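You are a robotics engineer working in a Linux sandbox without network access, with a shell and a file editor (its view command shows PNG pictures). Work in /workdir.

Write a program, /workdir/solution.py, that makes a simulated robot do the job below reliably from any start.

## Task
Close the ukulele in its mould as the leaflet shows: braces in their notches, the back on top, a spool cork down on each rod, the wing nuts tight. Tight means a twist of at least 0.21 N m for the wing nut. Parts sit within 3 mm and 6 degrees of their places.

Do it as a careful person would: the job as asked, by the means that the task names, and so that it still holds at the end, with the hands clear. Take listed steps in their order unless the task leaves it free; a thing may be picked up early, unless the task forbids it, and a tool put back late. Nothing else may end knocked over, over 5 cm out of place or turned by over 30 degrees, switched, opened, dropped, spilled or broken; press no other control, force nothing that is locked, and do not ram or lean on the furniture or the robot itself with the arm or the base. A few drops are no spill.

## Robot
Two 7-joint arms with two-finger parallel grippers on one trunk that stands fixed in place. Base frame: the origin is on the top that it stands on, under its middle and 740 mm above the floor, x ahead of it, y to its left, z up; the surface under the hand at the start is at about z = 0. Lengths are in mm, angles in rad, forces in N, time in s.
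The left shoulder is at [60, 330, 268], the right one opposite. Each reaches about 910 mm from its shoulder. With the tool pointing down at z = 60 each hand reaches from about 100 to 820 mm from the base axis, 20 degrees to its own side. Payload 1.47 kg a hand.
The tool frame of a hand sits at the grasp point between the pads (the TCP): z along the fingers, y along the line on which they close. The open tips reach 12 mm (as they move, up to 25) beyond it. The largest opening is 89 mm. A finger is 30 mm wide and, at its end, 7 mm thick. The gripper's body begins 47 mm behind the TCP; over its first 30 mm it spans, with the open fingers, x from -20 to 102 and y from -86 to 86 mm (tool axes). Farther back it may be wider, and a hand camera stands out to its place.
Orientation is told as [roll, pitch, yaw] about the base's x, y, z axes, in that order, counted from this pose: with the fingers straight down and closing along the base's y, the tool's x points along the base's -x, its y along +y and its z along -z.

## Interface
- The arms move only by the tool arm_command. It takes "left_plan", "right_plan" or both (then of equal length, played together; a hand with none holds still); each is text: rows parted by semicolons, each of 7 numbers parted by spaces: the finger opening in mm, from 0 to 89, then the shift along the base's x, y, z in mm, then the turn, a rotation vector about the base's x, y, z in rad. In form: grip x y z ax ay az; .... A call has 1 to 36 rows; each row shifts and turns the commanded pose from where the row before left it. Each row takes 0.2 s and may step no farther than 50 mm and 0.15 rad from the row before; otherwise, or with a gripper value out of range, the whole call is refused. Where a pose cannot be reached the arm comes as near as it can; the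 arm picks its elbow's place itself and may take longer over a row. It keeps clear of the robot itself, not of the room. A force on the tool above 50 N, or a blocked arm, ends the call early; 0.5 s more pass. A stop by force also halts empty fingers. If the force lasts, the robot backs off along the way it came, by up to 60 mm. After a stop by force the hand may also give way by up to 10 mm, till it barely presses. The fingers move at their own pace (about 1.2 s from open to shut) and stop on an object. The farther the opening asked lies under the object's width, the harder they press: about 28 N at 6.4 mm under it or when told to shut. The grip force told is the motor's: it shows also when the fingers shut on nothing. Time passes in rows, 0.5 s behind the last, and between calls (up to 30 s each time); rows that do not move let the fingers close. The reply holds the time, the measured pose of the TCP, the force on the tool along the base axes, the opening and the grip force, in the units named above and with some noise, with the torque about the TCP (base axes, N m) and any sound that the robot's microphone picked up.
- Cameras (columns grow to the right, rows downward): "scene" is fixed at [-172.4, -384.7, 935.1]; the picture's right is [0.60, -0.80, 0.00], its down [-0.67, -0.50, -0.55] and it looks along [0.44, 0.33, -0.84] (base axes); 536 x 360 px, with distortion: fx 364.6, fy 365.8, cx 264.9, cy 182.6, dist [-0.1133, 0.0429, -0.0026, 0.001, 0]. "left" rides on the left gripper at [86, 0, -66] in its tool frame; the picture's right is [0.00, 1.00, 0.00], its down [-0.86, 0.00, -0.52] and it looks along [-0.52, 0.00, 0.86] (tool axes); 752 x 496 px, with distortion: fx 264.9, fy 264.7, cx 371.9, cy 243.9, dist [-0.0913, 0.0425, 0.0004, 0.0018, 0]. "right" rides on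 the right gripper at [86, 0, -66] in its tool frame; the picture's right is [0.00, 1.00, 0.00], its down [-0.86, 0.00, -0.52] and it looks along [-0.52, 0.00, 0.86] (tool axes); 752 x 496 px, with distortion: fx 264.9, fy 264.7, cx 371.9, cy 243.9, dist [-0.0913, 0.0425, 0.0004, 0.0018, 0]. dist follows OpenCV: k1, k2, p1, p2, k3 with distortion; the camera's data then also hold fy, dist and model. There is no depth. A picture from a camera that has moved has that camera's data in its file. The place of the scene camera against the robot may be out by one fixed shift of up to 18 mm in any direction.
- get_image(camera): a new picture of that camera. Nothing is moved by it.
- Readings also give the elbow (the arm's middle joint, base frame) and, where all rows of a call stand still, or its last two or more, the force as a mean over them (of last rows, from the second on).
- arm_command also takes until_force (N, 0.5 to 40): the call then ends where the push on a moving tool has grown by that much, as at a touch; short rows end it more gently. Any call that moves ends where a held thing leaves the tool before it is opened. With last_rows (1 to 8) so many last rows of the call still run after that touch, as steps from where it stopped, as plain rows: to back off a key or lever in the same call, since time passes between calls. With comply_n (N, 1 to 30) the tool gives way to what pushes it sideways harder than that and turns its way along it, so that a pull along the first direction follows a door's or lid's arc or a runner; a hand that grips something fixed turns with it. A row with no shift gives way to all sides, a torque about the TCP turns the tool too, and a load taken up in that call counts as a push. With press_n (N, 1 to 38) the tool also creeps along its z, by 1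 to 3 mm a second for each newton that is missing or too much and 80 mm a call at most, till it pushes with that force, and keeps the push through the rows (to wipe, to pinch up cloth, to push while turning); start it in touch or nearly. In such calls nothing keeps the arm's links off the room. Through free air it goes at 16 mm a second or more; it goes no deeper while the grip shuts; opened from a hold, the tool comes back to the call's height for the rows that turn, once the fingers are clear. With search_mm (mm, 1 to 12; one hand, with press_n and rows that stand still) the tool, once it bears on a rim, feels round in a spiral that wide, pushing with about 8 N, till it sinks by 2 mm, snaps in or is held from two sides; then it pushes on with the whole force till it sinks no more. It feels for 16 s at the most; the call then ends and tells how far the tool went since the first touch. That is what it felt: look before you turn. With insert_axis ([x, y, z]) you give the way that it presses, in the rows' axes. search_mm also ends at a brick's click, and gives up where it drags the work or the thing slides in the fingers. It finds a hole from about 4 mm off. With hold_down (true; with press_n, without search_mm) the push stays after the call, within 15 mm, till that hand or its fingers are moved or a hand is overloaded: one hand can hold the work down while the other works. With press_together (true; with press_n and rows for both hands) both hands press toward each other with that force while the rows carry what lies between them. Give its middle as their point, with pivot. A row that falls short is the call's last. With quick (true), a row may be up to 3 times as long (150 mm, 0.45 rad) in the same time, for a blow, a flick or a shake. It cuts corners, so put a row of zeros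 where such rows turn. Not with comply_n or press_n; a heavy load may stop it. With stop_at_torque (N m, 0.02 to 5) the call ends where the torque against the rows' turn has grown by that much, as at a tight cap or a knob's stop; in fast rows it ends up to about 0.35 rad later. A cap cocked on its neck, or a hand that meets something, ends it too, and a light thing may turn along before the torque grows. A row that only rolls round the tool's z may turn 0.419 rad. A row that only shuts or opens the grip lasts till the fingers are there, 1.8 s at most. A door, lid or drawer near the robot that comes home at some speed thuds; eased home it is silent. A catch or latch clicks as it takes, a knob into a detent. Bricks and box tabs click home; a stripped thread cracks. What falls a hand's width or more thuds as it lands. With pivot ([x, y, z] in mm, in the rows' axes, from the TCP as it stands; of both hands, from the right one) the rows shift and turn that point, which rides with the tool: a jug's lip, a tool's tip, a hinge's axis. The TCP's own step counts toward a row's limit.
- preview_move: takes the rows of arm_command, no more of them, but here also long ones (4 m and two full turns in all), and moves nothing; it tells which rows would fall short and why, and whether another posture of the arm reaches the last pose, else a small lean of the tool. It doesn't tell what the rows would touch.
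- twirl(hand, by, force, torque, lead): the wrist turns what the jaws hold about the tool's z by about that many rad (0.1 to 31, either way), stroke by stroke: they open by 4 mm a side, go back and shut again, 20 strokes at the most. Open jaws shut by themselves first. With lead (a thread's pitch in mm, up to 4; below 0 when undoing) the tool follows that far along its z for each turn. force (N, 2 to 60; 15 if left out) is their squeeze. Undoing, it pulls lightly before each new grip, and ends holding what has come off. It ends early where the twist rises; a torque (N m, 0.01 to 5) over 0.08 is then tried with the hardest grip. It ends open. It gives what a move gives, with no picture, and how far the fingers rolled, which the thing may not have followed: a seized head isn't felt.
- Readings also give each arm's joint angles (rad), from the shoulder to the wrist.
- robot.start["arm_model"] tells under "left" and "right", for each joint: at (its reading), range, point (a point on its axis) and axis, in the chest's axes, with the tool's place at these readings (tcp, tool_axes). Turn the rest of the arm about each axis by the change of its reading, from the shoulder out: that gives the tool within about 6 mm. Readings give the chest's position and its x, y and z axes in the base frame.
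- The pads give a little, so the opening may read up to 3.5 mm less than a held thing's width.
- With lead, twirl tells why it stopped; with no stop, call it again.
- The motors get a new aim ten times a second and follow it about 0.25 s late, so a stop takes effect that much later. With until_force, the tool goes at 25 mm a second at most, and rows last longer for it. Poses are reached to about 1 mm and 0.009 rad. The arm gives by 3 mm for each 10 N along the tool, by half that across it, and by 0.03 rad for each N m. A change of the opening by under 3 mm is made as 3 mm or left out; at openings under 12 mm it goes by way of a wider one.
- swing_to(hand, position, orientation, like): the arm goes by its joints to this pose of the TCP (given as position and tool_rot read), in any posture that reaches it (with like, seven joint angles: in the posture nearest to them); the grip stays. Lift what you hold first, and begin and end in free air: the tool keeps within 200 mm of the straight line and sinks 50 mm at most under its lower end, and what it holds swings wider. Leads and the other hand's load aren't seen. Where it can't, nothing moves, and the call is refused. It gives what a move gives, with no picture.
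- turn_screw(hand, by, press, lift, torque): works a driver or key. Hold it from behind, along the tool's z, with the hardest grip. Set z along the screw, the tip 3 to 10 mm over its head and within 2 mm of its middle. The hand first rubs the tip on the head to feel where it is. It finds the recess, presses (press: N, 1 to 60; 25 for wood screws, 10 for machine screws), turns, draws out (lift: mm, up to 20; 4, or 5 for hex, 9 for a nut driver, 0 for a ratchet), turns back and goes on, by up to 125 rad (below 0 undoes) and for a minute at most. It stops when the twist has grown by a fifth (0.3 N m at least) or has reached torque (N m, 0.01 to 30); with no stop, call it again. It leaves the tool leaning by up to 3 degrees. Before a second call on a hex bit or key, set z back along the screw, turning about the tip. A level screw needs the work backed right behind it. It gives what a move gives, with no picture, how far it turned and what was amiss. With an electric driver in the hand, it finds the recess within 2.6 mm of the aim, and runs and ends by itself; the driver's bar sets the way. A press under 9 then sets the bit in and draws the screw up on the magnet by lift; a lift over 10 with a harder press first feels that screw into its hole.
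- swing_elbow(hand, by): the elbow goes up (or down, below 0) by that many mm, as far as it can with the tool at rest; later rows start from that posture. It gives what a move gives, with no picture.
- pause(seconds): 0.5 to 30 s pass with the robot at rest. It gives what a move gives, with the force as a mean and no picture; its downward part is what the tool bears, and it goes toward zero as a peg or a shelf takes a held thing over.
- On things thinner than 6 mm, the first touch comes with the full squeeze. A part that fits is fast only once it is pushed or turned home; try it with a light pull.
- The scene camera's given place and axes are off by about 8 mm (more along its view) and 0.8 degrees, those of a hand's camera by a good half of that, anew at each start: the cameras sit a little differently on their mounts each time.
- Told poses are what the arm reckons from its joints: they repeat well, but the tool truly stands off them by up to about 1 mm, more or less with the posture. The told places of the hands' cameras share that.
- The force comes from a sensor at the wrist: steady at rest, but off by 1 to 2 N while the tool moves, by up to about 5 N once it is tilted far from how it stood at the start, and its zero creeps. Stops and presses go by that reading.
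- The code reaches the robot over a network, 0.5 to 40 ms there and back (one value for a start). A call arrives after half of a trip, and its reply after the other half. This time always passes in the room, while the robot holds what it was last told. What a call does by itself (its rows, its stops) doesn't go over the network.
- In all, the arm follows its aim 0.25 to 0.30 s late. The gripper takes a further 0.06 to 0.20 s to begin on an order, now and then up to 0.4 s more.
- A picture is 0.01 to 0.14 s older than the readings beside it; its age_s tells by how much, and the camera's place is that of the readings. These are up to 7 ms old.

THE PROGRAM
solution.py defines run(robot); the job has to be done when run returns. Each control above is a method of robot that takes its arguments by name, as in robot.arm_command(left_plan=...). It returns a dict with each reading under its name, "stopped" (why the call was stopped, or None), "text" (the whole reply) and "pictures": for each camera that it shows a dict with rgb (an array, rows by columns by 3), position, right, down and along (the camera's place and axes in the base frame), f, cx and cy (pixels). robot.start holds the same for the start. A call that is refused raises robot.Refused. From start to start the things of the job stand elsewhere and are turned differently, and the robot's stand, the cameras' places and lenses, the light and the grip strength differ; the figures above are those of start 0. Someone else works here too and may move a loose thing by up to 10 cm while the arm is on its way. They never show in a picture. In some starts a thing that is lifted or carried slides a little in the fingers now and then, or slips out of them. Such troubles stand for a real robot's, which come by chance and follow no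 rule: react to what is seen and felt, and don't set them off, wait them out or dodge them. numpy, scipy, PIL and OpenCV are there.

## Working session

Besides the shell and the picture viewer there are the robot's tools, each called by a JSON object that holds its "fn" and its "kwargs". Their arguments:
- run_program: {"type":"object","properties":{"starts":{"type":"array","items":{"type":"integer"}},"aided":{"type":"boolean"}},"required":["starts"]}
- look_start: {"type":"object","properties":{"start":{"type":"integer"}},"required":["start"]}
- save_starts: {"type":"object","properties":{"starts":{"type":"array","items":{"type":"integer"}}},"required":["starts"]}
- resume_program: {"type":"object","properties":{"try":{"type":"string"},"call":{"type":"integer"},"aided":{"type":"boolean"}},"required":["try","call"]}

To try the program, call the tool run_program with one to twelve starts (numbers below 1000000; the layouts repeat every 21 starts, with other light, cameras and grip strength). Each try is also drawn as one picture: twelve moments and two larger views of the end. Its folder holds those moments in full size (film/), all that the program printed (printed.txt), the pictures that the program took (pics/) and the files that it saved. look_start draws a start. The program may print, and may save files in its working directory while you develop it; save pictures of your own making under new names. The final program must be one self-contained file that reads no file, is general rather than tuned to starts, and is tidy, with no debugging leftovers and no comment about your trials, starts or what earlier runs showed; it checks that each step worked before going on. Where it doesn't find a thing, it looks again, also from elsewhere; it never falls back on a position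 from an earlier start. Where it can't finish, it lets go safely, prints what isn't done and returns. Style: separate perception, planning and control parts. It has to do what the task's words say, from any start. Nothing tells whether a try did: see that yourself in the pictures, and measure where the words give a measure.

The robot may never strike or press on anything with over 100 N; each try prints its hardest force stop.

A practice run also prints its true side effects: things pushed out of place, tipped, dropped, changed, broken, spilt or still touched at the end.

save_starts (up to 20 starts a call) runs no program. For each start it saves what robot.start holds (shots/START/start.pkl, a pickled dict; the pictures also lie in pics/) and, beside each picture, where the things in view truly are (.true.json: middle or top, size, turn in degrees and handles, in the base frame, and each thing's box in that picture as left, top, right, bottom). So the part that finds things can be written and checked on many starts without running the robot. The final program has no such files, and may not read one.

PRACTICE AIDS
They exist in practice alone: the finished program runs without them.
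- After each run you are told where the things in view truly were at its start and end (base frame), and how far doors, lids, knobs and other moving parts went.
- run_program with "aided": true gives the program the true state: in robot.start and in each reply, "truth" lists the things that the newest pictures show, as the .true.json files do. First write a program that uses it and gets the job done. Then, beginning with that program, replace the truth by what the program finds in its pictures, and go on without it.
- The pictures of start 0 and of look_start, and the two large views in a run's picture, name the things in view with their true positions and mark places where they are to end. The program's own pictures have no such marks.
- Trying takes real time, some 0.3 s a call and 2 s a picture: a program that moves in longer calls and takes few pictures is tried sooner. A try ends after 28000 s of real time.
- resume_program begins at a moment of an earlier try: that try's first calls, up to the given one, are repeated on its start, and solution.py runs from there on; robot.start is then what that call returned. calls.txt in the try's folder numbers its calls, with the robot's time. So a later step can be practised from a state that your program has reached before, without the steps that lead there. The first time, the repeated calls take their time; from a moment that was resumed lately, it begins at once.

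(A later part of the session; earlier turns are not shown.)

```bash
cd /workdir; cat src/77_handling.py
```

```text
# ======================================================================================
# Control: taking parts and putting them down
# ======================================================================================

def close_on(hand, part, grasp):
    """Shuts the fingers on a part; they centre it and square it to the pads."""
    planned = inverse(grasp.tool)
    x, _, z = place(inverse(hand.pose) @ part.pose) - place(planned)
    hand.set_grip(0)
    least, most = max(grasp.width - 2.5, 1.5), grasp.width + 2
    if part.kind is NUT and part.rest != UPRIGHT:  # it may turn as the fingers shut
        least, most = 10 if grasp.use == 'stand' else 1.5, 36
    if not least < hand.opening < most:
        hand.set_grip(max(grasp.opening, round(hand.opening + 6)))
        raise Trouble(f'the fingers missed the {part.kind.name}')
    hand.held, hand.grasp = Part(part.kind, shift(x, 0, z) @ planned, part.rest), grasp


def let_go(hand):
    hand.held = None
    hand.set_grip(max(hand.grasp.opening, round(hand.opening + 9)))


def look_at_held(rig, hand):
    """Learns from a picture how the part sits in the fingers, which hide a nut; tells whether it shows about as grasped."""
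    if hand.held.kind is NUT:
        return False
    seen = in_fingers(hand.held, rig.look(hand))
    if seen.belief > 0.55:
        hand.held = seen
    return seen.belief > 0.3 and is_like(seen.pose, inverse(hand.grasp.tool), 20, 0.15)


def clear_of_feet(rig, hand, target):
    """A pose beside an arm's foot is shifted along the pads, as far as the robot needs to let the tool get there."""
    away = min((place(target)[:2] - other.arm.points[0, :2] for other in rig.hands), key=norm)
    along = unit(target[:3, 0] * (1, 1, 0)) * np.sign(target[:2, 0] @ away)
    tries = [shift(*far * along) @ target for far in (0, 3, 6, 9) if norm(away) < 200]
    return next((T for T in tries if not hand.is_kept_from(shift(*-0.5 * along) @ T)), target)


def come_down(rig, hand, move):
    """Lowers the tool to a part, after a look from above and one from close by; tells whether it got there.

    It stays up if the part has gone, or if that lies so differently that the move is better planned anew."""
    def spot():
        return rig.floor.level_spot(part.spot) if grasp is PUSH else part.spot

    part, grasp, reach = move.part, move.grasp, move.reach
    on_spot, rest = inverse(spot()) @ reach.pose, part.rest
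    hand.set_grip(grasp.opening)
    rig.go(hand, reach.joints, reach.approach)
    pictures = [rig.look(hand)]
    hand.move_to(hand.over(reach.pose, 42))
    if not rig.sight(part, pictures + [rig.look(hand)]):
        return False
    target = spot() @ on_spot
    leeway = (12, 0.35) if part.examined else (1, 0.03) if grasp is PUSH else (4, 0.15)
    suits = is_like(target, reach.pose, *leeway) and (part.examined or part.rest == rest)
    part.examined = not suits
    step, force = (2.5, 3) if grasp.sink else (5, 4)
    if suits and hand.feel_down(clear_of_feet(rig, hand, target), 24, grasp.sink, step, force) > 4:
        raise Trouble(f'something is in the way at the {part.kind.name}')
    return suits


def pick(rig, hand, move):
    """Takes a part and lifts it; tells whether it lay as planned."""
    part, grasp = move.part, move.grasp
    if not come_down(rig, hand, move):
        return False
    if hand.touched:
        hand.withdraw((0.3 + (finger_reach(grasp.opening) - finger_reach(grasp.width)) * hand.pose[2, 2]) * Z)
    close_on(hand, part, grasp)
    rig.remove(part)
    hand.withdraw(move.reach.approach)
    if not look_at_held(rig, hand) and part.kind in BRACES and move.delivery.seat:
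        raise Trouble(f'the {part.kind.name} does not sit in the fingers as planned')
    return True


def push(rig, hand, move):
    """Pushes a part along with the shut fingers; the next look shows how far it came."""
    part = move.part
    if not come_down(rig, hand, move):
        return
    if hand.touched:
        raise Trouble(f'something is in the way behind the {part.kind.name}')
    way, before = place(move.delivery.reach.pose) - place(move.reach.pose), hand.pose
    stopped = hand.glide(shift(*way) @ hand.aim, step=8, until_force=8)
    pushed = max(norm(place(hand.pose) - place(before)) - PUSH_GAP, 0)
    part.pose = rig.floor.spot(part.kind, shift(*pushed * unit(way)) @ part.spot) @ part.kind.rests[part.rest]
    part.examined = False
    rig.update_space()
    hand.withdraw(-2 * unit(way))
    hand.withdraw(move.delivery.reach.approach)
    if stopped:
        raise Trouble(f'the {part.kind.name} does not slide on')


def tool_for(hand, goal, height):
    """The tool's pose that has the held part so far above its goal."""
    return shift(z=height) @ goal @ inverse(hand.held.pose)


def lay(rig, hand, delivery):
    """Puts the held part down on the bench."""
    reach = delivery.reach
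    rig.go(hand, reach.joints, reach.approach)
    hand.move_to(shift(z=30) @ reach.pose)
    hand.feel_down(reach.pose, 12, 6, step=2.5, force=2.5)
    let_go(hand)
    rig.add(replace(delivery.laid))
    hand.withdraw(reach.approach)


def pass_on(rig, hand, delivery):
    """Holds a part out to the other hand, which takes it."""
    move, other = delivery.passed, rig.other(hand)
    other.set_grip(move.grasp.opening)
    rig.go(hand, delivery.reach.joints)
    look_at_held(rig, hand)
    hand.move_to(tool_for(hand, move.part.pose, 0))
    if not rig.swing(other, move.reach.joints):
        raise Trouble(f'no way for the {other.name} arm')
    hand.check_hold()
    offered = replace(hand.held, pose=hand.pose @ hand.held.pose, rest=move.part.rest)
    target = offered.pose @ move.grasp.tool
    try:
        if other.glide(target @ shift(z=-30), target, step=5, until_force=5):
            raise Trouble('the hands are in the way of each other')
        close_on(other, offered, move.grasp)
    except Trouble:
        other.glide(target @ shift(z=-80))
        raise
    let_go(hand)
    hand.withdraw(-80 * hand.aim[:3, 2])


def come_over_seat(rig, hand, delivery):
    """Brings the held part over its seat; gives the pose that it is to have there."""
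    reach, seat = delivery.reach, delivery.seat
    goal = reach.pose @ inverse(hand.grasp.tool)
    rig.go(hand, reach.joints, reach.approach)
    hand.move_to(tool_for(hand, goal, seat.entry + 25))
    look_at_held(rig, hand)
    return goal


def lower_onto(hand, goal, entry, force):
    """Lowers the held part toward its goal until it touches; gives how far above the goal that is."""
    return hand.feel_down(tool_for(hand, goal, 0), entry + 3, 5, step=2.5, force=force)


def asides_for(kind):
    """The small shifts to try in turn when a part meets an edge. The pads leave a brace unsure along its length."""
    if kind in BRACES:
        return np.array([(0, 0, 0), (0.9, 0, 0), (-0.9, 0, 0), (1.8, 0, 0), (-1.8, 0, 0), (0, 0.8, 0), (0, -0.8, 0),
                         (2.7, 0, 0), (-2.7, 0, 0)])
    return np.vstack([np.zeros(3), circle(1.2, count=3 if kind is SPOOL else 6)])


def insert(rig, hand, delivery):
    """Lowers the held part into its seat; where it meets an edge, it feels for the way in."""
    seat, goal = delivery.seat, come_over_seat(rig, hand, delivery)
    for aside in asides_for(seat.kind):
        aim = goal @ shift(*aside)
        high = lower_onto(hand, aim, seat.entry, 3.5)
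        if not hand.touched:
            raise Trouble(f'the {seat.kind.name} meets nothing at its place')
        if seat.kind is SPOOL and abs(high - seat.entry) < 6:
            hand.play(np.zeros((3, 6)), press_n=9, search_mm=5, insert_axis=[0, 0, -1])
            high = place(hand.pose @ hand.held.pose)[2] - place(goal)[2]
        elif 1.5 < high < seat.entry - 6:
            high = hand.feel_down(tool_for(hand, aim, 0), high, 5, step=1.5, force=7)
            if not hand.touched:
                raise Trouble(f'the {seat.kind.name} gives way in the fingers')
        if (-6 if seat.kind is SPOOL else -2.5) < high < 2.5:  # the search can push a spool up between the pads
            break
        hand.move_to(tool_for(hand, aim, max(seat.entry, high) + 4))
    else:
        raise Trouble(f'the {seat.kind.name} does not go into its place')
    let_go(hand)
    part = Part(seat.kind, goal)
    rig.add(part)
    hand.withdraw(delivery.reach.approach)
    if seat.kind is not SPOOL and not shows_in_seat(rig, hand, part):
        rig.lose(part)
        raise Trouble(f'the {seat.kind.name} has not stayed in its place')
    seat.part, seat.done = part, True


def shows_in_seat(rig, hand, part):
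    """Checks a part that was felt to go home, from where the hand is and if need be from other sides."""
    if in_seat(part, rig.look(hand)):
        return True
    views = (rig.view([hand], place(part.pose), place(part.pose) + (0, aside, 190), aside / 30) for aside in (-45, 45))
    return any(view is not None and in_seat(part, view) for view in views)


# ======================================================================================
# Control: the wing nuts
# ======================================================================================

THREAD_PITCH = 1.0
NUT_TRAVEL = 6.0  # from the rod's tip down to the spool
TIGHT = 0.44  # N m, well over the least twist that counts
NUT_STIFFNESS = 0.9  # N m for each rad that a nut turns after it has met its spool


def screw_rows(angle):
    """Rows that turn the tool clockwise, as seen from above, and follow the thread."""
    count = 1 + int(abs(angle) / 0.4)
    return np.tile((0, 0, -THREAD_PITCH * angle / (2 * math.pi), 0, 0, -angle), (count, 1)) / count


def thread_holds(hand):
    """Pulls lightly at a nut: the hand does not rise if the thread has taken it."""
    start, height = hand.aim, place(hand.pose)[2]
    hand.glide(shift(z=height + 3 - place(start)[2]) @ start)
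    risen = place(hand.pose)[2] - height
    hand.glide(shift(z=height - place(start)[2]) @ start)
    return risen < 1.2


def start_nut(rig, hand, delivery):
    """Sets the held nut on its rod and gives it half a turn, till the thread holds it."""
    goal = come_over_seat(rig, hand, delivery)
    for aside in (0, 1.5, -1.5):
        aim = goal @ shift(aside)
        high = lower_onto(hand, aim, 0, 3)
        if not -3 < high < 6:
            break
        hand.play(np.vstack([(0, 0, -0.8, 0, 0, 0), screw_rows(math.pi)]))
        if thread_holds(hand):
            hand.held = None
            delivery.seat.part = Part(NUT, shift(z=-NUT_TRAVEL) @ goal)
            rig.add(delivery.seat.part)
            return
        hand.withdraw(6 * Z)
        hand.play(screw_rows(-math.pi))
    raise Trouble('the wing nut does not take on its thread')


def tighten(hand, room, zero):
    """Turns a gripped nut on in small steps, by so many rad at most; tells whether it is tight."""
    while True:
        felt = hand.reading('ft_torque')[2] - zero
        if felt > TIGHT - 0.08:
            felt = hand.mean('ft_torque', 4)[2] - zero
        if felt > TIGHT or room < 0.03:
            return felt > TIGHT
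        angle = min(room, np.clip((TIGHT + 0.02 - felt) / NUT_STIFFNESS, 0.04, 0.2))
        hand.play(screw_rows(angle))
        room -= angle


def run_down(hand, start):
    """Turns a started nut down by its hub, half a turn at a time from the tool's pose start on, till it is tight.

    Tells whether there is a nut on the rod."""
    def turned():
        return NUT_ROLL / 2 - wrap(heading(hand.aim) - heading(start) + NUT_ROLL / 2)

    for _ in range(18):
        hand.set_grip(BY_THE_HUB.opening)
        back = np.r_[place(start) - place(hand.aim), 0, 0, min(turned(), math.pi)]
        hand.play(np.tile(back / 9, (9, 1)))
        zero = hand.reading('ft_torque')[2]
        hand.set_grip(0)
        if 4 < hand.opening < 8:
            return False
        if not 10 < hand.opening < 35:
            raise Trouble('the fingers missed the hub of the wing nut')
        before = hand.pose
        while turned() < math.pi - 0.02 and hand.play(screw_rows(math.pi - turned()), stop_at_torque=0.12):
            if tighten(hand, min(1.0, NUT_ROLL - turned()), zero):
                return True
        if hand.pose[:3, 0] @ before[:3, 0] < -0.98:  # the nut's axis lies midway between the ends of a half turn
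            start = shift(*((place(before) + place(hand.pose)) / 2 - place(start))[:2] / 2) @ start
    raise Trouble('the wing nut does not get tight')


def screw_on(rig, hand, delivery):
    """Screws the held nut onto its rod, or goes on with one that is there."""
    seat, reach = delivery.seat, delivery.reach
    start = pose(place(rig.mould @ seat.pose @ shift(z=-NUT_TRAVEL) @ BY_THE_HUB.tool), reach.pose[:3, :3])
    if hand.held:
        start_nut(rig, hand, delivery)
    else:
        hand.set_grip(BY_THE_HUB.opening)
        rig.go(hand, reach.joints, reach.approach)
        hand.move_to(shift(z=35) @ start)
        if hand.feel_down(start, 20, 0, step=4, force=4) > 2:
            raise Trouble('something is in the way at the rod')
    seat.done = run_down(hand, start)
    if seat.done:
        seat.part.pose = hand.pose @ inverse(BY_THE_HUB.tool)
        rig.update_space()
    else:
        rig.lose(seat.part)
        seat.part = None
    hand.set_grip(BY_THE_HUB.opening)
    hand.withdraw(reach.approach)
```

```bash
cd /workdir; cat src/66_moves.py
```

```text
# ======================================================================================
# Planning: moves of parts
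# ======================================================================================

@dataclass(eq=False)
class Reach:
    """A pose of an arm's tool, the shift from there to where it comes in, and its posture at that point."""
    arm: Arm
    pose: np.ndarray
    approach: np.ndarray
    joints: np.ndarray
    cost: float


@dataclass(eq=False)
class Delivery:
    """Where a held part goes: into a seat, down on the bench as the part `laid`, or to the other hand's move."""
    reach: Reach
    cost: float
    seat: Seat = None
    laid: Part = None
    passed: 'Move' = None


@dataclass(eq=False)
class Move:
    """Taking a part and delivering it."""
    part: Part
    grasp: Grasp
    reach: Reach
    delivery: Delivery
    cost: float


def cheapest(options, work_out, patience, most=200):
    """Works out options, each with its least cost, from the cheapest on, till some have worked."""
    found = []
    for least, option in sorted(options, key=lambda option: option[0])[:most]:
        if not np.isfinite(least) or len(found) >= patience or any(least > result.cost for result in found):
            break
        result = work_out(least, option)
        if result is not None:
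            found.append(result)
    return min(found, key=lambda result: result.cost, default=None)


def remembered(method):
    """Makes a planner work each answer out only once."""
    def recall(self, *arguments):
        if (method, arguments) not in self.memory:
            self.memory[method, arguments] = method(self, *arguments)
        return self.memory[method, arguments]
    return recall


class Planner:
    """Chooses the hand, the grasp and the postures that bring a part toward one of the open seats."""

    RELAY_COST = 3.0

    def __init__(self, movers, scene, seats, shunned):
        self.movers, self.seats, self.shunned = movers, seats, shunned
        self.mould, self.floor, self.space = scene.mould, scene.floor, scene.space
        self.on_mat, self.space_without = scene.on_mat, scene.space_without
        self.fixed = np.unique(np.vstack([mover.others for mover in movers]), axis=0)
        self.guards = np.array([(*mover.arm.points[0, :2] + (x, 0), *size) for mover in movers for x, *size in FOOT_GUARD])
        self.depots = self.open_spots()
        self.memory = {}

    def crampedness(self, spots):
        """A cost for little room round each spot on the mat, and over it."""
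        room, high_room = self.space.clearance(spots + Z), self.space.clearance(spots + 60 * Z)
        from_robot = np.min([norm(spots[:, :2] - foot[:2]) - radius for foot, radius in
                             [(CAMERA_POST[0], 130)] + [(mover.arm.points[0], 260) for mover in self.movers]], 0)
        return np.maximum(55 - room, 0) / 25 + np.maximum(120 - high_room, 0) / 60 + np.maximum(-from_robot, 0) / 40

    def open_spots(self):
        """Frames on the mat, well apart, with much room round them, and a cost for each."""
        spots = around(place(self.mould), 450, 10).at(0).reshape(-1, 3)
        spots = spots[self.on_mat(spots) & (spots[:, 0] > 60)]
        spots = spots[norm(carry(inverse(self.mould), spots)[:, None, :2] - RODS).min(1) > 105]
        room, costs = self.space.clearance(spots + Z), self.crampedness(spots) + norm(spots - place(self.mould)) / 1000
        kept = []
        for i in np.argsort(np.where(room > 32, costs, np.inf))[:1500]:
            if room[i] > 32 and len(kept) < 24 and all(norm(spots[i] - spots[j]) > 40 for j in kept):
                kept.append(i)
        return [(costs[i], pose(spots[i]) @ turn(Z, yaw)) for i in kept for yaw in np.radians(range(0, 360, 30))]

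    def guard_gap(self, poses):
        """The gap between the tool, at each pose, and the guards round the arms' feet."""
        points = carry_each(poses, SWEPT_TOOL[:, :3])[..., None, :]
        radius, low, high = self.guards[:, 2:].T
        out = norm(points[..., :2] - self.guards[:, :2]) - radius
        over = np.maximum(points[..., 2] - high, low - points[..., 2])
        return (np.hypot(out.clip(0), over.clip(0)) + np.maximum(out, over).clip(max=0) - SWEPT_TOOL[:, 3:]).min((1, 2))

    def robot_gap(self, poses, balls):
        """The gap between balls that ride on the tool, at each pose, and the fixed parts of the robot."""
        return ball_gaps(carry_each(poses, balls[:, :3]), balls[:, 3], self.fixed[:, :3], self.fixed[:, 3])

    def tightness(self, poses, opening, space=None, turning=False):
        """A cost for little room round the tool at each pose; infinite where there is none."""
        balls, gap = tool_balls(opening), self.movers[0].tool_gap
        body, blades = balls[balls[:, 3] > BLADE], balls[balls[:, 3] <= BLADE]
        tips = 5 if turning else ((space or self.space).clearance(carry_each(poses, blades[:, :3])) - blades[:, 3]).min(-1)
        return (np.interp(np.minimum(gap(poses, body), self.robot_gap(poses, body) - 6), (-2, 6, 25), (5, 1.5, 0), left=np.inf)
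                + np.interp(tips, (0.3, 1.5, 4), (2, 0.7, 0), left=np.inf)
                + np.interp(self.guard_gap(poses), (-4, 7, 16), (7, 1.5, 0), left=np.inf))

    def distrust(self, mover, poses):
        """A cost for each pose that is like one at which this arm has failed before."""
        cost = np.zeros(len(poses))
        for tried in self.shunned:
            near = norm(poses[:, :3, 3] - place(tried.pose)) < 30
            squared_angle = 3 - (poses[:, :3, :3] * tried.pose[:3, :3]).sum((1, 2))
            cost += (tried.arm is mover.arm) * near * (0.3 + 2.5 * np.exp(-squared_angle / 0.1))
        return cost

    def way_in(self, T, kind, grasp):
        """The direction from which the tool best comes to a part and in which it lifts it, and what that costs.

        It comes from above, or beside an arm's foot aslant, along the pads."""
        held, ways = part_balls(Part(kind, inverse(grasp.tool))), []
        for slant in (0, 0.4, -0.4, 0.8, -0.8):
            way = spin(T[:3, 1], slant) @ Z
            poses = np.array([shift(*far * way) @ T for far in (0, 12, 25, 40, 60, 80, 105, 130)])
            costs = self.tightness(poses, grasp.opening)
            grazing = (np.interp(self.guard_gap(poses[3:]).min(), (8, 20), (2, 0))
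                       + np.interp(self.robot_gap(poses[2:], held).min(), (-7, 3), (3, 0)))
            ways.append((costs.max() - costs[0] + grazing + abs(slant), way))
            if ways[0][0] < 0.4:
                break
        return min(ways, key=lambda way: way[0])

    def reach(self, mover, T, balls, cost, roll=0.0, way=Z):
        """The best way for an arm to come to a pose along a straight line, or None."""
        hovers = np.array([90, 130, 180, 240, 300] if way[2] > 0.99 else [90, 130])
        gaps = np.minimum(mover.tool_gap(np.array([shift(*far * way) @ T for far in hovers]), balls), 26)
        for hover in sorted({hovers[gaps.argmax()], hovers[0]}, reverse=True):
            path = [shift(*far * way) @ T for far in np.linspace(hover, 0, 2 + hover // 60)]
            postures, costs = mover.postures(path, balls[:len(OPEN_TOOL)], roll)
            if len(costs):
                costs = costs + 0.05 * mover.travel(mover.joints, postures) + (26 - gaps[hovers == hover][0]) / 10
                return Reach(mover.arm, T, hover * way, postures[costs.argmin()], cost + costs.min())
        return None

    @remembered
    def into_seat(self, mover, kind, grasp):
        """The best seat for a part in that grasp. Over a nut's seat the tool needs room to turn."""
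        rolls = np.linspace(0, NUT_ROLL, 9) if kind is NUT else np.zeros(1)
        options = []
        for seat in self.seats:
            for yaw in seat.yaws if seat.kind is kind else ():
                T = self.mould @ seat.pose @ turn(Z, yaw) @ grasp.tool
                poses = np.array([shift(z=-12 * (kind is NUT)) @ T @ turn(Z, roll) for roll in rolls])
                cost = self.tightness(poses, (BY_THE_HUB if kind is NUT else grasp).opening, turning=kind is NUT).max()
                far = max(norm(place(T) - mover.arm.points[0]) - 450, 0)
                options.append((cost + far / 300 + self.distrust(mover, T[None])[0], (seat, T)))

        def work_out(cost, option):
            reach = self.reach(mover, option[1], laden_balls(kind, grasp, grasp.width), cost, rolls[-1])
            return reach and Delivery(reach, reach.cost, seat=option[0])

        return cheapest(options, work_out, 8)

    @remembered
    def from_depot(self, kind, rest, index, relays):
        return self.move(Part(kind, self.depots[index][1] @ kind.rests[rest], rest), relays, patience=2)

    @remembered
    def onto_bench(self, mover, kind, rest, grasp, relays, side):
        """The best open spot to put a part down on, from which it can go on with so many more relays.

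        It is better not carried over the mould, but left on the side (of y) that it comes from."""
        touching, rest = landing(kind, rest, grasp)
        outline = part_balls(Part(kind, kind.rests[rest]))[:, :3] * (1, 1, 0)
        costs, frames = (np.array(column) for column in zip(*self.depots))
        room = self.space.clearance(carry_each(frames, outline)).min(1)
        poses = frames @ touching @ grasp.tool
        wrist = norm((poses[:, :3, 3] - 200 * poses[:, :3, 2] - mover.arm.points[0])[:, :2])
        costs = (costs + np.where(room > 15, np.maximum(35 - room, 0) / 20, np.inf) + abs(wrist - 380) / 250
                 + self.tightness(poses, grasp.opening) + self.distrust(mover, poses)
                 + 0.6 * (side * (frames[:, 1, 3] - place(self.mould)[1]) < 0))

        def work_out(cost, index):
            reach = self.reach(mover, poses[index], laden_balls(kind, grasp, grasp.width), cost)
            onward = reach and self.from_depot(kind, rest, index, relays)
            return onward and Delivery(reach, reach.cost / 2 + onward.cost + self.RELAY_COST, laid=onward.part)

        return cheapest(zip(costs, range(len(costs))), work_out, 3, 60)

    @remembered
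    def to_other_hand(self, mover, kind, grasp):
        """Where both hands can meet, each leaning away from the other, to pass a brace on."""
        other = self.movers[mover is self.movers[0]]
        balls, options = laden_balls(kind, grasp, grasp.width), []
        for spot, yaw, taken in itertools.product(corners((220, 300, 380), range(-160, 161, 80), (140, 210, 290)),
                                                  (0, math.pi), receiving_grasps(kind, grasp)):
            for roll in np.radians((45, 135, 225, 315)):
                T = pose(spot) @ turn(Z, yaw) @ turn(X, roll)
                ways = [(T @ g.tool)[:3, 2] * (1, np.sign(m.arm.points[0, 1]), 1) for g, m in ((grasp, mover), (taken, other))]
                if np.max(ways, 0)[1:].max() < 0:
                    cost = spot[2] / 200 + abs(spot[1]) / 200 + np.maximum(60 - self.space.clearance(spot * (1, 1, 0)), 0) / 60
                    options.append((cost, (T, taken)))

        def work_out(cost, option):
            T, taken = option
            if min(mover.tool_gap(T @ grasp.tool, balls), mover.tool_gap(T @ taken.tool, OPEN_TOOL)) < 30:
                return None
            postures, costs = mover.postures([T @ grasp.tool], balls, margin=25)
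            if not len(costs):
                return None
            offer = Reach(mover.arm, T @ grasp.tool, np.zeros(3), postures[0], cost + costs[0])
            beside = Mover(other.arm, other.joints, self.space, mover.arm.all_balls(offer.joints, tool_balls(grasp.width)))
            postures, costs = beside.postures([T @ taken.tool @ shift(z=-z) for z in (80, 40, 0)],
                                              tool_balls(taken.opening), margin=4)
            onward = len(costs) and self.onto_bench(other, kind, UPRIGHT, taken, 0, 0)
            if not onward:
                return None
            reach = Reach(other.arm, T @ taken.tool, -80 * (T @ taken.tool)[:3, 2], postures[0], costs[0])
            passed = Move(Part(kind, T), taken, reach, onward, reach.cost + onward.cost)
            return Delivery(offer, offer.cost + passed.cost, passed=passed)

        return cheapest(options, work_out, 3)

    def deliver(self, mover, part, grasp, relays):
        """The best delivery for a part in a grasp; with relays it is put down so many times on its way."""
        if not relays:
            return self.into_seat(mover, part.kind, grasp)
        if relays == 1 and grasp.use == 'pass':
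            return self.to_other_hand(mover, part.kind, grasp)
        side = np.sign(place(part.pose)[1] - place(self.mould)[1])
        return self.onto_bench(mover, part.kind, part.rest, grasp, relays - 1, side)

    def move(self, part, relays, patience=5):
        """The best move for a part, with so many relays, or None."""
        uses = ({'seat'} if not relays else {'stand', 'pass'} if relays == 1 and part.rest else {'seat', 'carry', 'pass'})
        grasps = [grasp for grasp in grasps_of(part.kind, part.rest) if grasp.use in uses]
        yaws = np.radians(range(0, 360, 15)) if part.kind is SPOOL and part.rest == UPRIGHT else [0]
        options = []
        for opening in {grasp.opening for grasp in grasps}:
            group = [(grasp, yaw) for grasp in grasps if grasp.opening == opening for yaw in yaws]
            poses = np.array([part.pose @ turn(Z, yaw) @ grasp.tool for grasp, yaw in group])
            costs = self.tightness(poses, opening)
            options += [(grasp.cost + cost, (mover, grasp, T)) for mover in self.movers
                        for (grasp, _), T, cost in zip(group, poses, costs + self.distrust(mover, poses))
                        if norm(place(T) - 200 * T[:3, 2] - mover.arm.points[0]) < 760]

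        def work_out(cost, option):
            mover, grasp, T = option
            detour, way = self.way_in(T, part.kind, grasp)
            balls = laden_balls(part.kind, grasp, grasp.opening)
            reach = self.reach(mover, T, balls, cost + detour, way=way) if np.isfinite(detour) else None
            delivery = reach and self.deliver(mover, part, grasp, relays)
            return delivery and Move(part, grasp, reach, delivery, reach.cost + delivery.cost)

        return cheapest(options, work_out, 2 if relays else patience)

    def ways_out(self, part):
        """Shifts that may get a part out of a narrow place, best first, each with the direction in which the fingers face.

        A brace goes along itself or along the board's edge, or a little to a side; other parts toward open room."""
        if part.kind not in BRACES:
            offsets = np.vstack([circle(far) for far in (40, 80, 130, 200)])
            costs = self.crampedness(place(part.spot) * (1, 1, 0) + offsets) + norm(offsets) / 150
            return [(offset, math.atan2(offset[1], offset[0])) for offset in offsets[costs.argsort()]]
        along = heading(part.spot)
        to_edge = np.clip(wrap(heading(self.mould) - along, math.pi / 2), -0.12, 0.12)
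        ways = [(far, along + back, slant) for far in (200, 130, 60) for back in (0, math.pi) for slant in (0, to_edge)]
        ways += [(30, along + side * math.pi / 2, 0) for side in (1, -1)]
        return [(carry(turn(Z, facing + slant), far * X), facing) for far, facing, slant in ways]

    def can_slide(self, part, offset, space):
        """Whether a part stays over the mat as it slides, and comes no closer to anything than is safe or than it is."""
        outline = part_balls(part)[:, :3] * (1, 1, 0) + (place(self.floor.level_spot(part.spot))[2] + 2) * Z
        swept = np.array([outline + share * offset for share in np.linspace(0, 1, 30)])
        room, swept = space.clearance(swept), swept.reshape(-1, 3)
        return ((room >= np.minimum(room[0], 2.5)).all() and self.on_mat(swept[::7]).all()
                and ball_gaps(swept, np.zeros(len(swept)), self.fixed[:, :3], self.fixed[:, 3]) > 10)

    @remembered
    def pushes(self, part):
        """The best few ways out for which the fingers have room: the part as it will lie, and the tool's paths with their costs."""
        space, spot, found = self.space_without(part), self.floor.level_spot(part.spot), []
        for offset, facing in self.ways_out(part):
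            if len(found) < (12 if part.kind in BRACES else 4) and self.can_slide(part, offset, space):
                frame = pose(place(spot)) @ turn(Z, facing)
                points = carry(inverse(frame) @ spot @ part.kind.rests[part.rest], part.kind.points)
                costs, stances = push_stances(round(points[:, 2].max()))
                stances = frame @ shift(points[:, 0].min()) @ stances
                track = np.array([shift(*step) for step in (90 * Z, *np.linspace(0 * Z, offset, 15), offset + 90 * Z)])
                at_ends = costs + np.maximum(*(self.tightness(step @ stances, 0, space) for step in track[[1, -2]]))
                paths = [(costs[i] + self.tightness(track @ stances[i], 0, space).max() + norm(offset) / 150, track @ stances[i])
                         for i in at_ends.argsort()[:24] if np.isfinite(at_ends[i])]
                if any(np.isfinite(cost) for cost, _ in paths):
                    there = self.floor.level_spot(shift(*offset) @ spot) @ part.kind.rests[part.rest]
                    found.append((Part(part.kind, there, part.rest), paths))
        return found

    def push(self, part, relays):
        """The best way to push a part out of a narrow place, to where it can go on with so many more relays."""
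        options = []
        for there, paths in self.pushes(part):
            onward = self.move(there, relays, patience=2)
            options += [(cost + onward.cost + self.distrust(mover, path[1:2])[0], (mover, path, there))
                        for cost, path in paths if onward for mover in self.movers]

        def work_out(cost, option):
            mover, path, there = option
            postures, costs = mover.postures(path[[0, 1, 8, -2, -1]], tool_balls(0))
            if not len(costs):
                return None
            start, end = (Reach(mover.arm, T, 90 * Z, postures[0], costs[0]) for T in path[[1, -2]])
            return Move(part, PUSH, start, Delivery(end, cost, laid=there), cost + costs[0] + self.RELAY_COST / 2)

        return cheapest(options, work_out, 4)

    def best_move(self, parts, least_relays=0):
        """The cheapest move for any of the parts, or None.

        More relays are tried only if that is dear; pushing anything but a brace is the last resort."""
        best = None
        for relays, part in itertools.product(range(least_relays, 4), parts):
            if best is None or best.cost > 2.5 + (self.RELAY_COST + 2) * relays:
                may_push = relays > 0 if part.kind in BRACES else relays == 3
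                moves = [best, relays < 3 and self.move(part, relays), may_push and self.push(part, relays - 1)]
                best = min(filter(None, moves), key=lambda move: move.cost, default=None)
        return best
```

```bash
cd /workdir; cat src/75_rig.py src/64_grasps.py
```

```text
# ======================================================================================
# Control: both arms, and looking around
# ======================================================================================

class Rig:
    """Moves the two arms over the bench and keeps what their cameras have found."""

    def __init__(self, robot):
        readings = dict(robot.start)
        self.hands = [Hand(robot, name, readings) for name in ('right', 'left')]
        self.rng = np.random.default_rng(0)
        self.start_balls = np.vstack([hand.balls for hand in self.hands])
        self.bench = self.blank_bench()
        self.mould = None
        self.parts = []
        self.lost = []
        self.surveys = 0
        self.space = None
        self.update_space()

    def blank_bench(self):
        return Bench([hand.arm.points[0] for hand in self.hands], self.start_balls)

    def space_without(self, left_out):
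        return Space(self.bench.grid, self.bench.heights(self.mould, [part for part in self.parts if part is not left_out]))

    def update_space(self):
        self.space = self.space_without(None)

    def other(self, hand):
        return self.hands[hand is self.hands[0]]

    def hand_of(self, reach):
        return self.hands[reach.arm is self.hands[1].arm]

    def mover(self, hand):
        return Mover(hand.arm, hand.joints, self.space, self.other(hand).balls)

    def lone_mover(self, hand):
        """A mover that counts on the other arm to make way."""
        return Mover(hand.arm, hand.joints, self.space, self.other(hand).balls[:len(ARM_BALLS)][:FIXED_BALLS])

    def swing(self, hand, joints):
        """Swings an arm along a free route, and finds another if it strays; tells whether it got there."""
        def follows(q):
            hand.swing(q)
            return abs(hand.joints - q).max() < 0.3

        for caution in range(4):
            route = self.mover(hand).route(hand.joints, joints, hand.tool_balls, self.rng, caution)
            try:
                if route is None or all(map(follows, route)):
                    return route is not None
            except Refusal:
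                continue
        return False

    def make_way(self, hand, balls, wanted):
        """Draws an arm in, so that it keeps the wanted gap to some balls if it can."""
        def gap(q):
            own = hand.arm.all_balls(q, hand.tool_balls)[FIXED_BALLS:]
            return min(wanted, ball_gaps(own[:, :3], own[:, 3], balls[:, :3], balls[:, 3]))

        present = gap(hand.joints)
        if present >= wanted:
            return
        mover = self.mover(hand)
        options = [q for q in waiting_postures(mover) if mover.gap(q, hand.tool_balls) > 35 and gap(q) > present + 5]
        options.sort(key=lambda q: abs(q[0]) / 2 + mover.travel(hand.joints, q) / 4 - gap(q) / 20)
        for q in options[:4]:
            if self.swing(hand, q):
                return

    def go(self, hand, joints, approach=np.zeros(3)):
        """Brings an arm into a posture; the other arm makes way for it and for its approach from there."""
        balls = hand.arm.all_balls(joints, hand.tool_balls)[FIXED_BALLS:]
        needed = [balls, balls - (*approach, 0)]
        self.make_way(self.other(hand), np.vstack(needed), 70)
        if not self.swing(hand, joints):
            on_the_way = [hand.arm.all_balls(q, hand.tool_balls) for q in np.linspace(hand.joints, joints, 6)]
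            self.make_way(self.other(hand), np.vstack(needed + on_the_way), 200)
            if not self.swing(hand, joints):
                raise Trouble(f'no way for the {hand.name} arm')
        hand.up = unit(approach) if approach.any() else Z

    def back_out(self, hand):
        """Lifts a hand that is down among the things."""
        mover = self.mover(hand)
        for height in range(0, 200, 15):
            T = hand.over(hand.pose, height)
            if mover.tool_gap(T, hand.tool_balls) > 25 and place(T)[2] > 100 * hand.up[2]:
                break
        if height:
            hand.glide(T, step=10, until_force=15)

    def look(self, hand):
        return hand.picture(self.other(hand).balls)

    def view(self, hands, target, eye, yaw):
        """Pictures a target from about the given eye, with the first hand that suits; None if none can."""
        best = None
        for rank, hand in enumerate(hands):
            mover, balls = self.lone_mover(hand), hand.tool_balls
            for cost, T in sorted(views_of(target, eye, yaw), key=lambda view: view[0]):
                if best and best[0] < cost + rank + 0.5:
                    break
                if mover.tool_gap(T, balls) > 30:
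                    postures, costs = mover.postures([T], balls, margin=25)
                    costs = costs + cost + rank + 0.15 * mover.travel(hand.joints, postures)
                    if len(costs) and (not best or costs.min() < best[0]):
                        best = costs.min(), hand, postures[costs.argmin()]
        if not best:
            return None
        _, hand, joints = best
        try:
            self.go(hand, joints)
        except Trouble:
            return None
        return self.look(hand)

    def chart(self, picture, pictures):
        if picture is not None:
            pictures.append(picture)
            self.bench.carve(picture)
            self.update_space()

    def find_the_mould(self):
        """First pictures from high up, along the bench until one shows the mould."""
        pictures = []
        for hand in self.hands:
            hand.withdraw(max(0, TALLEST + 70 - place(hand.pose)[2]) * Z)
        for turn_of, y in enumerate((-130, 150, -400, 450, 100, 650)):
            hand = self.hands[turn_of % 2]
            picture = self.view([hand], (300, y, 0), (300, y, 450), 0)
            if picture is not None and not hand.camera.mat_colour.any():
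                learn_mat_colour(hand.camera, [picture])
            self.chart(picture, pictures)
            self.mould = find_mould(pictures[-2:]) if turn_of else None
            if self.mould is not None and self.confirm_mould(pictures):
                return pictures
        raise Trouble('the mould is not to be seen')

    def confirm_mould(self, pictures):
        """Finds the mould again from right above, since a far view can mistake its place."""
        for _ in range(3):
            guess = place(self.mould)
            self.chart(self.view(self.nearer_first(guess), guess, guess + (-30, 0, 430), 0), pictures)
            self.mould = find_mould(pictures[-1:])
            if self.mould is None or norm(place(self.mould) - guess) < 25:
                break
        return self.mould is not None

    def nearer_first(self, target):
        return self.hands[::1 if target[1] < 40 else -1]

    def survey(self):
        """Pictures of the bench all round the mould."""
        pictures = []
        for target, eye, yaw in survey_plan(self.mould, self.surveys):
            self.chart(self.view(self.nearer_first(target), target, eye, yaw), pictures)
        self.surveys += 1
        return pictures

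    def calibrate(self, pictures):
        """Looks at the mould from all sides to learn how each camera sits, then draws the map anew."""
        reckoned = {}
        for hand in self.hands[::-1]:
            for yaw in np.radians((90, 0, -90, 180)):
                self.chart(self.view([hand], place(self.mould), place(self.mould) + (-30, 0, 300), yaw), pictures)
            own = [picture for picture in pictures if picture.camera is hand.camera]
            learn_mat_colour(hand.camera, own)
            reckoned[hand] = calibrate(hand.camera, own, self.mould)
        nearest = reckoned[min(self.hands, key=lambda hand: norm(hand.arm.points[0] - place(self.mould)))]
        self.mould = shift(z=-place(nearest)[2]) @ nearest
        for hand in self.hands:
            hand.camera.frame = shift(*place(self.mould) - place(reckoned[hand]))
        if np.median([agreement(MOULD, picture, self.mould) for picture in pictures[-8:]]) < 0.45:
            raise Trouble('the pictures do not agree on where the mould is')
        self.bench = self.blank_bench()
        for picture in pictures:
            self.bench.carve(picture)

    def on_mat(self, points):
        return within(self.bench.mat_outline()[:, :2], points[:, :2])

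    @property
    def floor(self):
        tops = [(convex_outline(part.points), 4) for part in self.parts if part.kind is BRACE_REST]
        tops += [(convex_outline(carry(self.mould, BOARD)), BOARD_TOP)]
        for kind, outline in ((BACK, body_line(4, 2.5)), (SPOOL, circle(19, 9))):
            lids = [carry(part.pose, outline) for part in self.parts if part.kind is kind and place(part.pose)[2] > RIM]
            tops += [(lid, round(lid[0, 2], 1)) for lid in lids]
        return Floor(tops)

    def take_stock(self, kind, pictures, grid, doubted=()):
        """Adds the missing parts of a kind that the pictures show; a nut may also lie on the mould."""
        def missing(like):
            return sum(part.kind is like and part not in doubted for part in self.parts) < like.count

        def is_new(part):
            return self.on_mat(place(part.pose)[None])[0] and not any(overlaps(other, part) for other in self.parts)

        before, floor = len(self.parts), self.floor
        for level in sorted({0} | {top for _, top in floor.tops if kind is NUT and top >= BOARD_TOP}):
            for part in find_parts(kind, pictures, grid, floor, level) if kind in BRACES or missing(kind) else ():
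                if missing(part.kind) and is_new(part) and (level or kind.count == 1 or has_mat_beside(part, pictures)):
                    self.parts.append(part)
                    self.bench.take_out(part, pictures)
        self.update_space()
        return len(self.parts) > before

    def add(self, part):
        self.parts.append(part)
        self.update_space()

    def remove(self, part):
        self.parts.remove(part)
        self.update_space()

    def lose(self, part):
        self.remove(part)
        self.lost.append((part.kind, place(part.spot)))

    def sight(self, part, pictures):
        """Moves a known part to where new pictures show it; tells whether it is still about there."""
        pictures = [picture for picture in pictures if shows_enough(picture, part)]
        seen = seen_again(part, pictures, self.floor) if pictures else part
        if seen is None and part.hard_to_see:
            seen, part.hard_to_see = part, False
        if seen is None:
            self.lose(part)
            return False
        part.pose, part.rest, part.belief = seen.pose, seen.rest, seen.belief
        self.update_space()
        return True

    def look_for(self, kind, near):
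        """Looks for a missing part round where it was last; tells whether it is found."""
        pictures, first = [], self.rng.uniform(0, 2 * math.pi)
        for yaw in first + np.arange(4) * math.pi / 2:
            eye = near * (1, 1, 0) + carry(turn(Z, yaw), (80, 0, 320))
            self.chart(self.view(self.nearer_first(near), near, eye, yaw), pictures)
            if len(pictures) > 1 and self.take_stock(kind, pictures, around(near, 280, 2)):
                return True
        return False

    def find_lost_parts(self):
        """One that is found just where it was missed is only hard to see from close by."""
        while self.lost:
            kind, near = self.lost.pop()
            if self.look_for(kind, near):
                self.parts[-1].hard_to_see = norm(place(self.parts[-1].spot) - near) < 5

    @property
    def work_area(self):
        y = place(self.mould)[1]
        return Grid((-60, y - 520), (760, y + 480), 2)

    def explore(self):
        pictures = self.find_the_mould()
        pictures += self.survey()
        self.calibrate(pictures)
        for kind in (BRACE_REST, BRACES[0], BACK, SPOOL, NUT):
            self.take_stock(kind, pictures, self.work_area)


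# ======================================================================================
# Planning: grasps
# ======================================================================================

FALLS_UPRIGHT, FALLS_TIPPED = 28, 108  # tilts at which a nut is let go; laid level, it would roll about
NUT_ROLL = 4.4  # how far the wrist has to be able to turn over a nut


@dataclass(eq=False)
class Grasp:
    """The tool's pose in a part's frame, the part's width there, and the opening to come with.

    Its use tells what it is good for besides carrying: to 'seat' the part, to 'stand' it up, or to 'pass' it
    to the other hand; one that is to 'push' the part does not hold it. The tool sinks so much farther, till it touches."""
    tool: np.ndarray
    width: float
    opening: float
    cost: float
    use: str = 'carry'
    sink: float = 0.0


def pinch(x, y, low, yaw, pitch, width):
    """The tool pose whose finger tips, shut on that width, meet over (x, y) and end at the height low."""
    lean, toward_corner = tool_pose((0, 0, 0), yaw, pitch), np.clip(pitch * 30, -11, 11)
    tip = carry(lean, (-toward_corner, 0, finger_reach(width)))
    return shift(*((x, y, low + (15 - abs(toward_corner)) * abs(math.sin(pitch))) - tip)) @ lean


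BY_THE_HUB = Grasp(pinch(0, 0, 2.5, 0, 0, 13), 13, 42, 0)  # opened so far, the fingers pass round a nut's wings


def standing_grasps(rest):
    """The ways to take a nut by its wing tips so that the tool can tip it upright.

    The tool leans toward the wings, whose edges then lie in the low corners of the pads; the camera may be
    on either side. At a rolled nut the tool rolls half as far. Fingers that have to get very low feel for the mat."""
    lying, quarter = NUT.rests[rest], math.pi / 2
    if rest > TIPPED:
        tool = shift(0, -12, 5.4) @ turn(Y, -math.asin(lying[2, 0]) / 2) @ pinch(0, 0, 0, quarter, 0, 32.6)
        return [Grasp(inverse(lying) @ tool, 32.6, 47, 0, 'stand', sink=3.5)]
    edges, found = carry(lying, 12.3 * Z)[1], []
    pitches = (0, -0.25, -0.5, 0.45, 0.7, 0.95) if rest == LYING else (1.08, 0.95, -0.66)
    for pitch, (rank, opening) in itertools.product(pitches, enumerate((47, 42))):
        y = edges + (3.6 * abs(pitch) if pitch else -8)
        tool = pinch(0, y, 1.3 * (rest == LYING), -quarter if pitch > 0 else quarter, pitch, 32.6)
        found.append(Grasp(inverse(lying) @ tool, 32.6, opening, abs(pitch) + 0.3 * rank, 'stand', 3.5 * (rest == TIPPED)))
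    return found


@functools.cache
def grasps_of(kind, rest):
    """The ways to take a part that lies in one of its rests."""
    found, quarter = [], math.pi / 2
    upright, leaning, steep = (0,), (0.15, 0.3, -0.15, -0.3), (0.55, -0.5, 0.8)
    any_pitch = upright + leaning + steep

    def add(use, x, y, low, yaws, pitches, width, rooms, cost=0.0):
        for yaw, pitch, (rank, room) in itertools.product(yaws, pitches, enumerate(rooms)):
            tool = inverse(kind.rests[rest]) @ pinch(x, y, low, yaw, pitch, width)
            found.append(Grasp(tool, width, round(width + room), cost + 2.5 * abs(pitch) + 0.3 * rank, use))

    if kind in BRACES:
        end = kind.length / 2
        for x, (low, cost) in itertools.product((0, 12, -12, end - 30, 30 - end, end - 12, 12 - end),
                                                ((1.5, 0), (4, 1)) if rest else ((3, 0), (6.5, 0.6))):
            if rest:
                add('pass' if abs(x) > 14 else 'carry', x, 0, low, (0, math.pi), any_pitch, 13, (17, 9), cost + 0.5)
            else:
                add('seat' if abs(x) < 15 else 'carry', x, 0, low, (0, math.pi), upright + leaning, 7, (17, 9), cost + abs(x) / 30)
                add('carry', x, 0, low, (0, math.pi), steep, 7, (17, 9), cost + abs(x) / 30)
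    elif kind is BACK:
        add('seat', 0, -8.5, 8, (quarter, -quarter), any_pitch, 22, (22,))
    elif kind is SPOOL:
        add('seat', 0, 0, 4, (0,), upright + leaning + steep[:2], 37, (18, 10))
        add('carry', 0, 0, 4, (0,), steep[2:], 37, (18, 10))
    elif rest == UPRIGHT:
        add('seat', 0, 0, 10.3, (0, math.pi), upright, 2.6, (19,))
        add('carry', 0, 0, 1.5, (0, math.pi), leaning + steep, 13, (14, 9))
        for side in (1, -1):
            add('carry', 11 * side, 0, 2, (0, math.pi), upright, 13, (14, 9), 0.3)
            add('carry', 22 * side, 0, 3, (0, math.pi), upright, 2.6, (12, 8), 0.8)
            add('carry', 0, 11 * side, 7, (quarter, -quarter), upright, 32.6, (14, 9), 0.8)
        add('carry', 0, 0, 7, (quarter, -quarter), any_pitch, 32.6, (14, 9), 0.5)
    else:
        found += standing_grasps(rest)
        add('carry', 0, 0, 1.3, (0, math.pi), any_pitch, 16.8, (14, 9), 0.3)
        for yaw in np.radians(range(0, 360, 10)):
            points = carry(turn(Z, -yaw) @ kind.rests[rest], kind.points)
            a, b = points[points[:, 1].argmin()], points[points[:, 1].argmax()]
            width, skew = b[1] - a[1], abs(b[0] - a[0])
            for slack in (0, 1, -1) if skew < 0.65 * width else ():
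                x, y, _ = carry(turn(Z, yaw), (a + b) / 2 + slack * (12.5 - skew / 2) * X)
                add('carry', x, y, 1.3, (yaw,), upright + leaning if slack else any_pitch + (-0.7, 1.05), width, (14, 9),
                    0.2 + 2 * skew / width + 0.3 * abs(slack))
    return found


PUSH = Grasp(shift(), 0, 0, 0, 'push')
PUSH_GAP = 5.0  # the shut fingers come down so far behind the part


@functools.cache
def push_stances(top):
    """The costs and poses in which the shut fingers, with their broad or narrow side, can push a part of that height.

    The push goes along x, and the part begins at the origin. The tool may stand off or lean to a side."""
    found, quarter = [], math.pi / 2
    leans = [(1.4, lean) for lean in np.arange(-3, 4) * 0.23] + [(5.5, 0), (9.6, 0)]
    for (yaw, wide, deep), aside, (low, lean) in itertools.product(
            ((quarter, 15, 7), (-quarter, 15, 7), (0, 7, 15), (math.pi, 7, 15)), (0, 0.45, -0.45, 0.67, -0.67, 0.87, -0.87), leans):
        y, z = aside * wide * math.cos(lean), low + wide * abs(math.sin(lean))
        contact = z - y * math.tan(lean)
        if contact < top - 3:
            found.append((2 + deep / 25 + abs(aside) + contact / 4 + abs(lean),
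                          shift(-deep - PUSH_GAP, y, z) @ turn(X, lean) @ pinch(0, 0, 0, yaw, 0, 0)))
    return tuple(map(np.array, zip(*found)))


@functools.cache
def receiving_grasps(kind, given):
    """The ways in which the other hand can take a brace by its sides, that is held by its edges."""
    given_x = place(given.tool)[0]
    x = given_x - math.copysign(46, given_x) if abs(given_x) < 46 else 0
    return [Grasp(turn(X, flip) @ shift(z=-6.5) @ pinch(x, 0, 3, yaw, 0, 7), 7, 30, 0)
            for flip in (0, math.pi) for yaw in (0, math.pi)]


def landing(kind, rest, grasp):
    """The pose over a spot in which a held part is let go, and the rest into which it falls from there."""
    if kind is not NUT or rest == UPRIGHT:
        return kind.rests[rest], rest
    if grasp.use == 'stand':
        return shift(0, -6.5) @ turn(X, math.radians(FALLS_UPRIGHT)) @ shift(0, 6.5), UPRIGHT
    return nut_on_its_side(FALLS_TIPPED), TIPPED


def part_balls(part):
    """Balls that cover a part."""
    points = part.kind.points
    if part.kind in BRACES:
        points = np.linspace(-X, X, 15) * part.kind.length / 2
    elif len(points) > 30:
        points = points[::len(points) // 24]
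    return np.c_[carry(part.pose, points), np.full(len(points), BLADE if part.kind in BRACES else 2)]


def laden_balls(kind, grasp, opening):
    return np.vstack([tool_balls(opening), part_balls(Part(kind, inverse(grasp.tool)))])
```

```bash
cd /workdir; cat dev/mc.py; cat dev/p6.py; cat dev/ed.py; cat dev/x4.py; cat dev/mk.sh
```

```text
"""mc.py RUN K N SEED: planner on nuts dropped at cramped places"""
import sys; N,seed=int(sys.argv[3]),int(sys.argv[4]); sys.path.insert(0,'dev'); import io,contextlib
with contextlib.redirect_stdout(io.StringIO()): exec(open('dev/p5.py').read().rsplit('t=time.time()',1)[0])
for p in parts: rig.parts.remove(p)
rig.update_space(); base=rig.space; rng=np.random.default_rng(seed); m0=S.place(rig.mould); res=[]; tried=0; bad=[]; feet=np.array([(60,330),(60,-330),(0,0)])
while len(res)<N:
    rest=rng.choice(5,p=(.35,.15,.2,.15,.15)); xy=m0[:2]+rng.uniform((-350,-450),(330,450)); spot=rig.floor.level_spot(S.shift(*xy)@S.turn(S.Z,rng.uniform(0,6.3)))
    p=S.Part(S.NUT,spot@S.NUT.rests[rest],rest); pts=p.points
    if not rig.on_mat(pts).all() or spot[2,3]>20 or (S.norm(feet-xy)<(85,85,70)).any(): continue
    c=base.clearance(pts*(1,1,0)+(0,0,spot[2,3]+2.5+3*(spot[2,3]>0)-2*(spot[2,3]==0))).min()
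    if c<=0 or np.ptp(rig.floor.height(pts))>1: continue
    tried+=1
    if c>8 and not spot[2,3] and (S.norm(feet-xy)>(110,110,90)).all(): continue
    rig.add(p); t=time.time(); m=job.planner(seats).best_move([p]); rig.parts.remove(p); res.append(m is not None)
    if m is None: bad.append(f'{(xy-m0[:2]).round().astype(int)}z{spot[2,3]:.0f}r{rest}c{c:.0f}')
print(sys.argv[1],m0.round(),'cramped',N,'of',tried,'no move',len(bad),' '.join(bad))
"""p6.py RUN K x y: plan for the loose nut nearest to x y"""
import sys; sys.path.insert(0,'dev'); import io,contextlib
with contextlib.redirect_stdout(io.StringIO()): exec(open('dev/p5.py').read().rsplit('t=time.time()',1)[0])
p=min((p for p in rig.parts if p.kind is S.NUT),key=lambda p:S.norm(S.place(p.pose)[:2]-[float(v) for v in sys.argv[3:5]]))
t=time.time(); PL=job.planner(job.open_seats); m=PL.best_move([p]); print(m and describe(m),round(time.time()-t))
for r in range(3):
    t=time.time(); m=PL.push(p,r); print(r,m and describe(m),round(time.time()-t))
def sub(p,a,b):
    p='/workdir/'+p; s=open(p).read(); assert s.count(a)==1,(p,s.count(a),a); open(p,'w').write(s.replace(a,b))
def between(p,a,b,new):
    p='/workdir/'+p; s=open(p).read(); i=s.index(a); j=s.index(b,i+1) if b else len(s); open(p,'w').write(s[:i]+new+s[j:])
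# ---- development hooks ----
import sys as _sys, zlib as _zl
_KINDS={k.name:k for k in BRACES+[BACK,SPOOL,NUT,BRACE_REST]}
def _pt(p): return p and (p.kind.name,p.pose.copy(),p.rest,float(p.belief))
def _snap(job):
    rig=job.rig; r=rig.hands[0].robot
    return dict(call=sum(l[0] not in('note','start') for l in r.log)+r.__dict__.get('base',0),mould=rig.mould,maps=_zl.compress(_pk.dumps((rig.bench.carved,rig.bench.mat_views>0))),parts=[_pt(p) for p in rig.parts],
      seats=[[(s.part and rig.parts.index(s.part),s.done) for s in step] for step in job.steps],start=r.__dict__.get('first',r.log[0][2]),surveys=rig.surveys,
      hands={h.name:(h.camera.mount,h.camera.mat_colour,h.camera.frame,h.grip,h.told_aim,0) for h in rig.hands},readings={k:v for k,v in rig.hands[0].readings.items() if k not in('pictures','truth')})
def _restore(robot,s):
    robot.start=dict(s['start']); robot.first=s['start']; robot.base=s['call']; job=Job(robot); rig=job.rig
    rig.hands[0].readings.update(s['readings']); rig.mould=s['mould']; rig.surveys=s['surveys']
    c,m=_pk.loads(_zl.decompress(s['maps'])); rig.bench.carved,rig.bench.mat_views=c,m.astype(np.uint8)
    rig.parts=[Part(_KINDS[k],T,r,b) for k,T,r,b in s['parts']]
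    for step,ii in zip(job.steps,s['seats']):
        for seat,(i,seat.done) in zip(step,ii): seat.part=None if i is None else rig.parts[i]
    for h in rig.hands: c=h.camera; c.mount,c.mat_colour,c.frame,h.grip,h.told_aim,_=s['hands'][h.name]
    rig.update_space(); return job
_look=Rig.look
def _look2(self,hand):
    f=_sys._getframe(1); f=f.f_back if f.f_code.co_name=='look_at_held' else f; L=f.f_locals
    hand.robot.note(tag=f.f_code.co_name,held=_pt(hand.held),part=_pt(L.get('part')) if isinstance(L.get('part'),Part) else None,goal=L.get('goal'),pose=hand.pose)
    return _look(self,hand)
Rig.look=_look2
_adv=Job.advance
def _adv2(self,seats):
    self.rig.hands[0].robot.note(tag='snap',snap=_snap(self)); return _adv(self,seats)
Job.advance=_adv2
_come_down=come_down
def come_down(rig,hand,move):
    d=move.delivery; what='%s%d %s %s c%.1f %s'%(move.part.kind.name,move.part.rest,place(move.part.pose)[:2].round().astype(int),hand.name[0],move.cost,'seat' if d.seat else 'pass' if d.passed else move.grasp.use)
    hand.robot.note(tag='move',what=what,grasp=move.grasp.tool,reach=move.reach.pose,to=d.reach.pose); return _come_down(rig,hand,move)
_print=print
def print(*a):
    f=_sys._getframe(1); job=f.f_locals.get('self') or f.f_locals.get('job')
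    if isinstance(job,Job):
        r=job.rig.hands[0]; r.robot.note(tag='print',text=' '.join(map(str,a))); a=('[%d]'%r.readings['time'],)+a
    _print(*a)
#!/bin/sh
# usage: mk.sh [extra.py]
cat src/*.py $1 dev/am2.py dev/rec.py > solution.py; python3 -m py_compile solution.py
```

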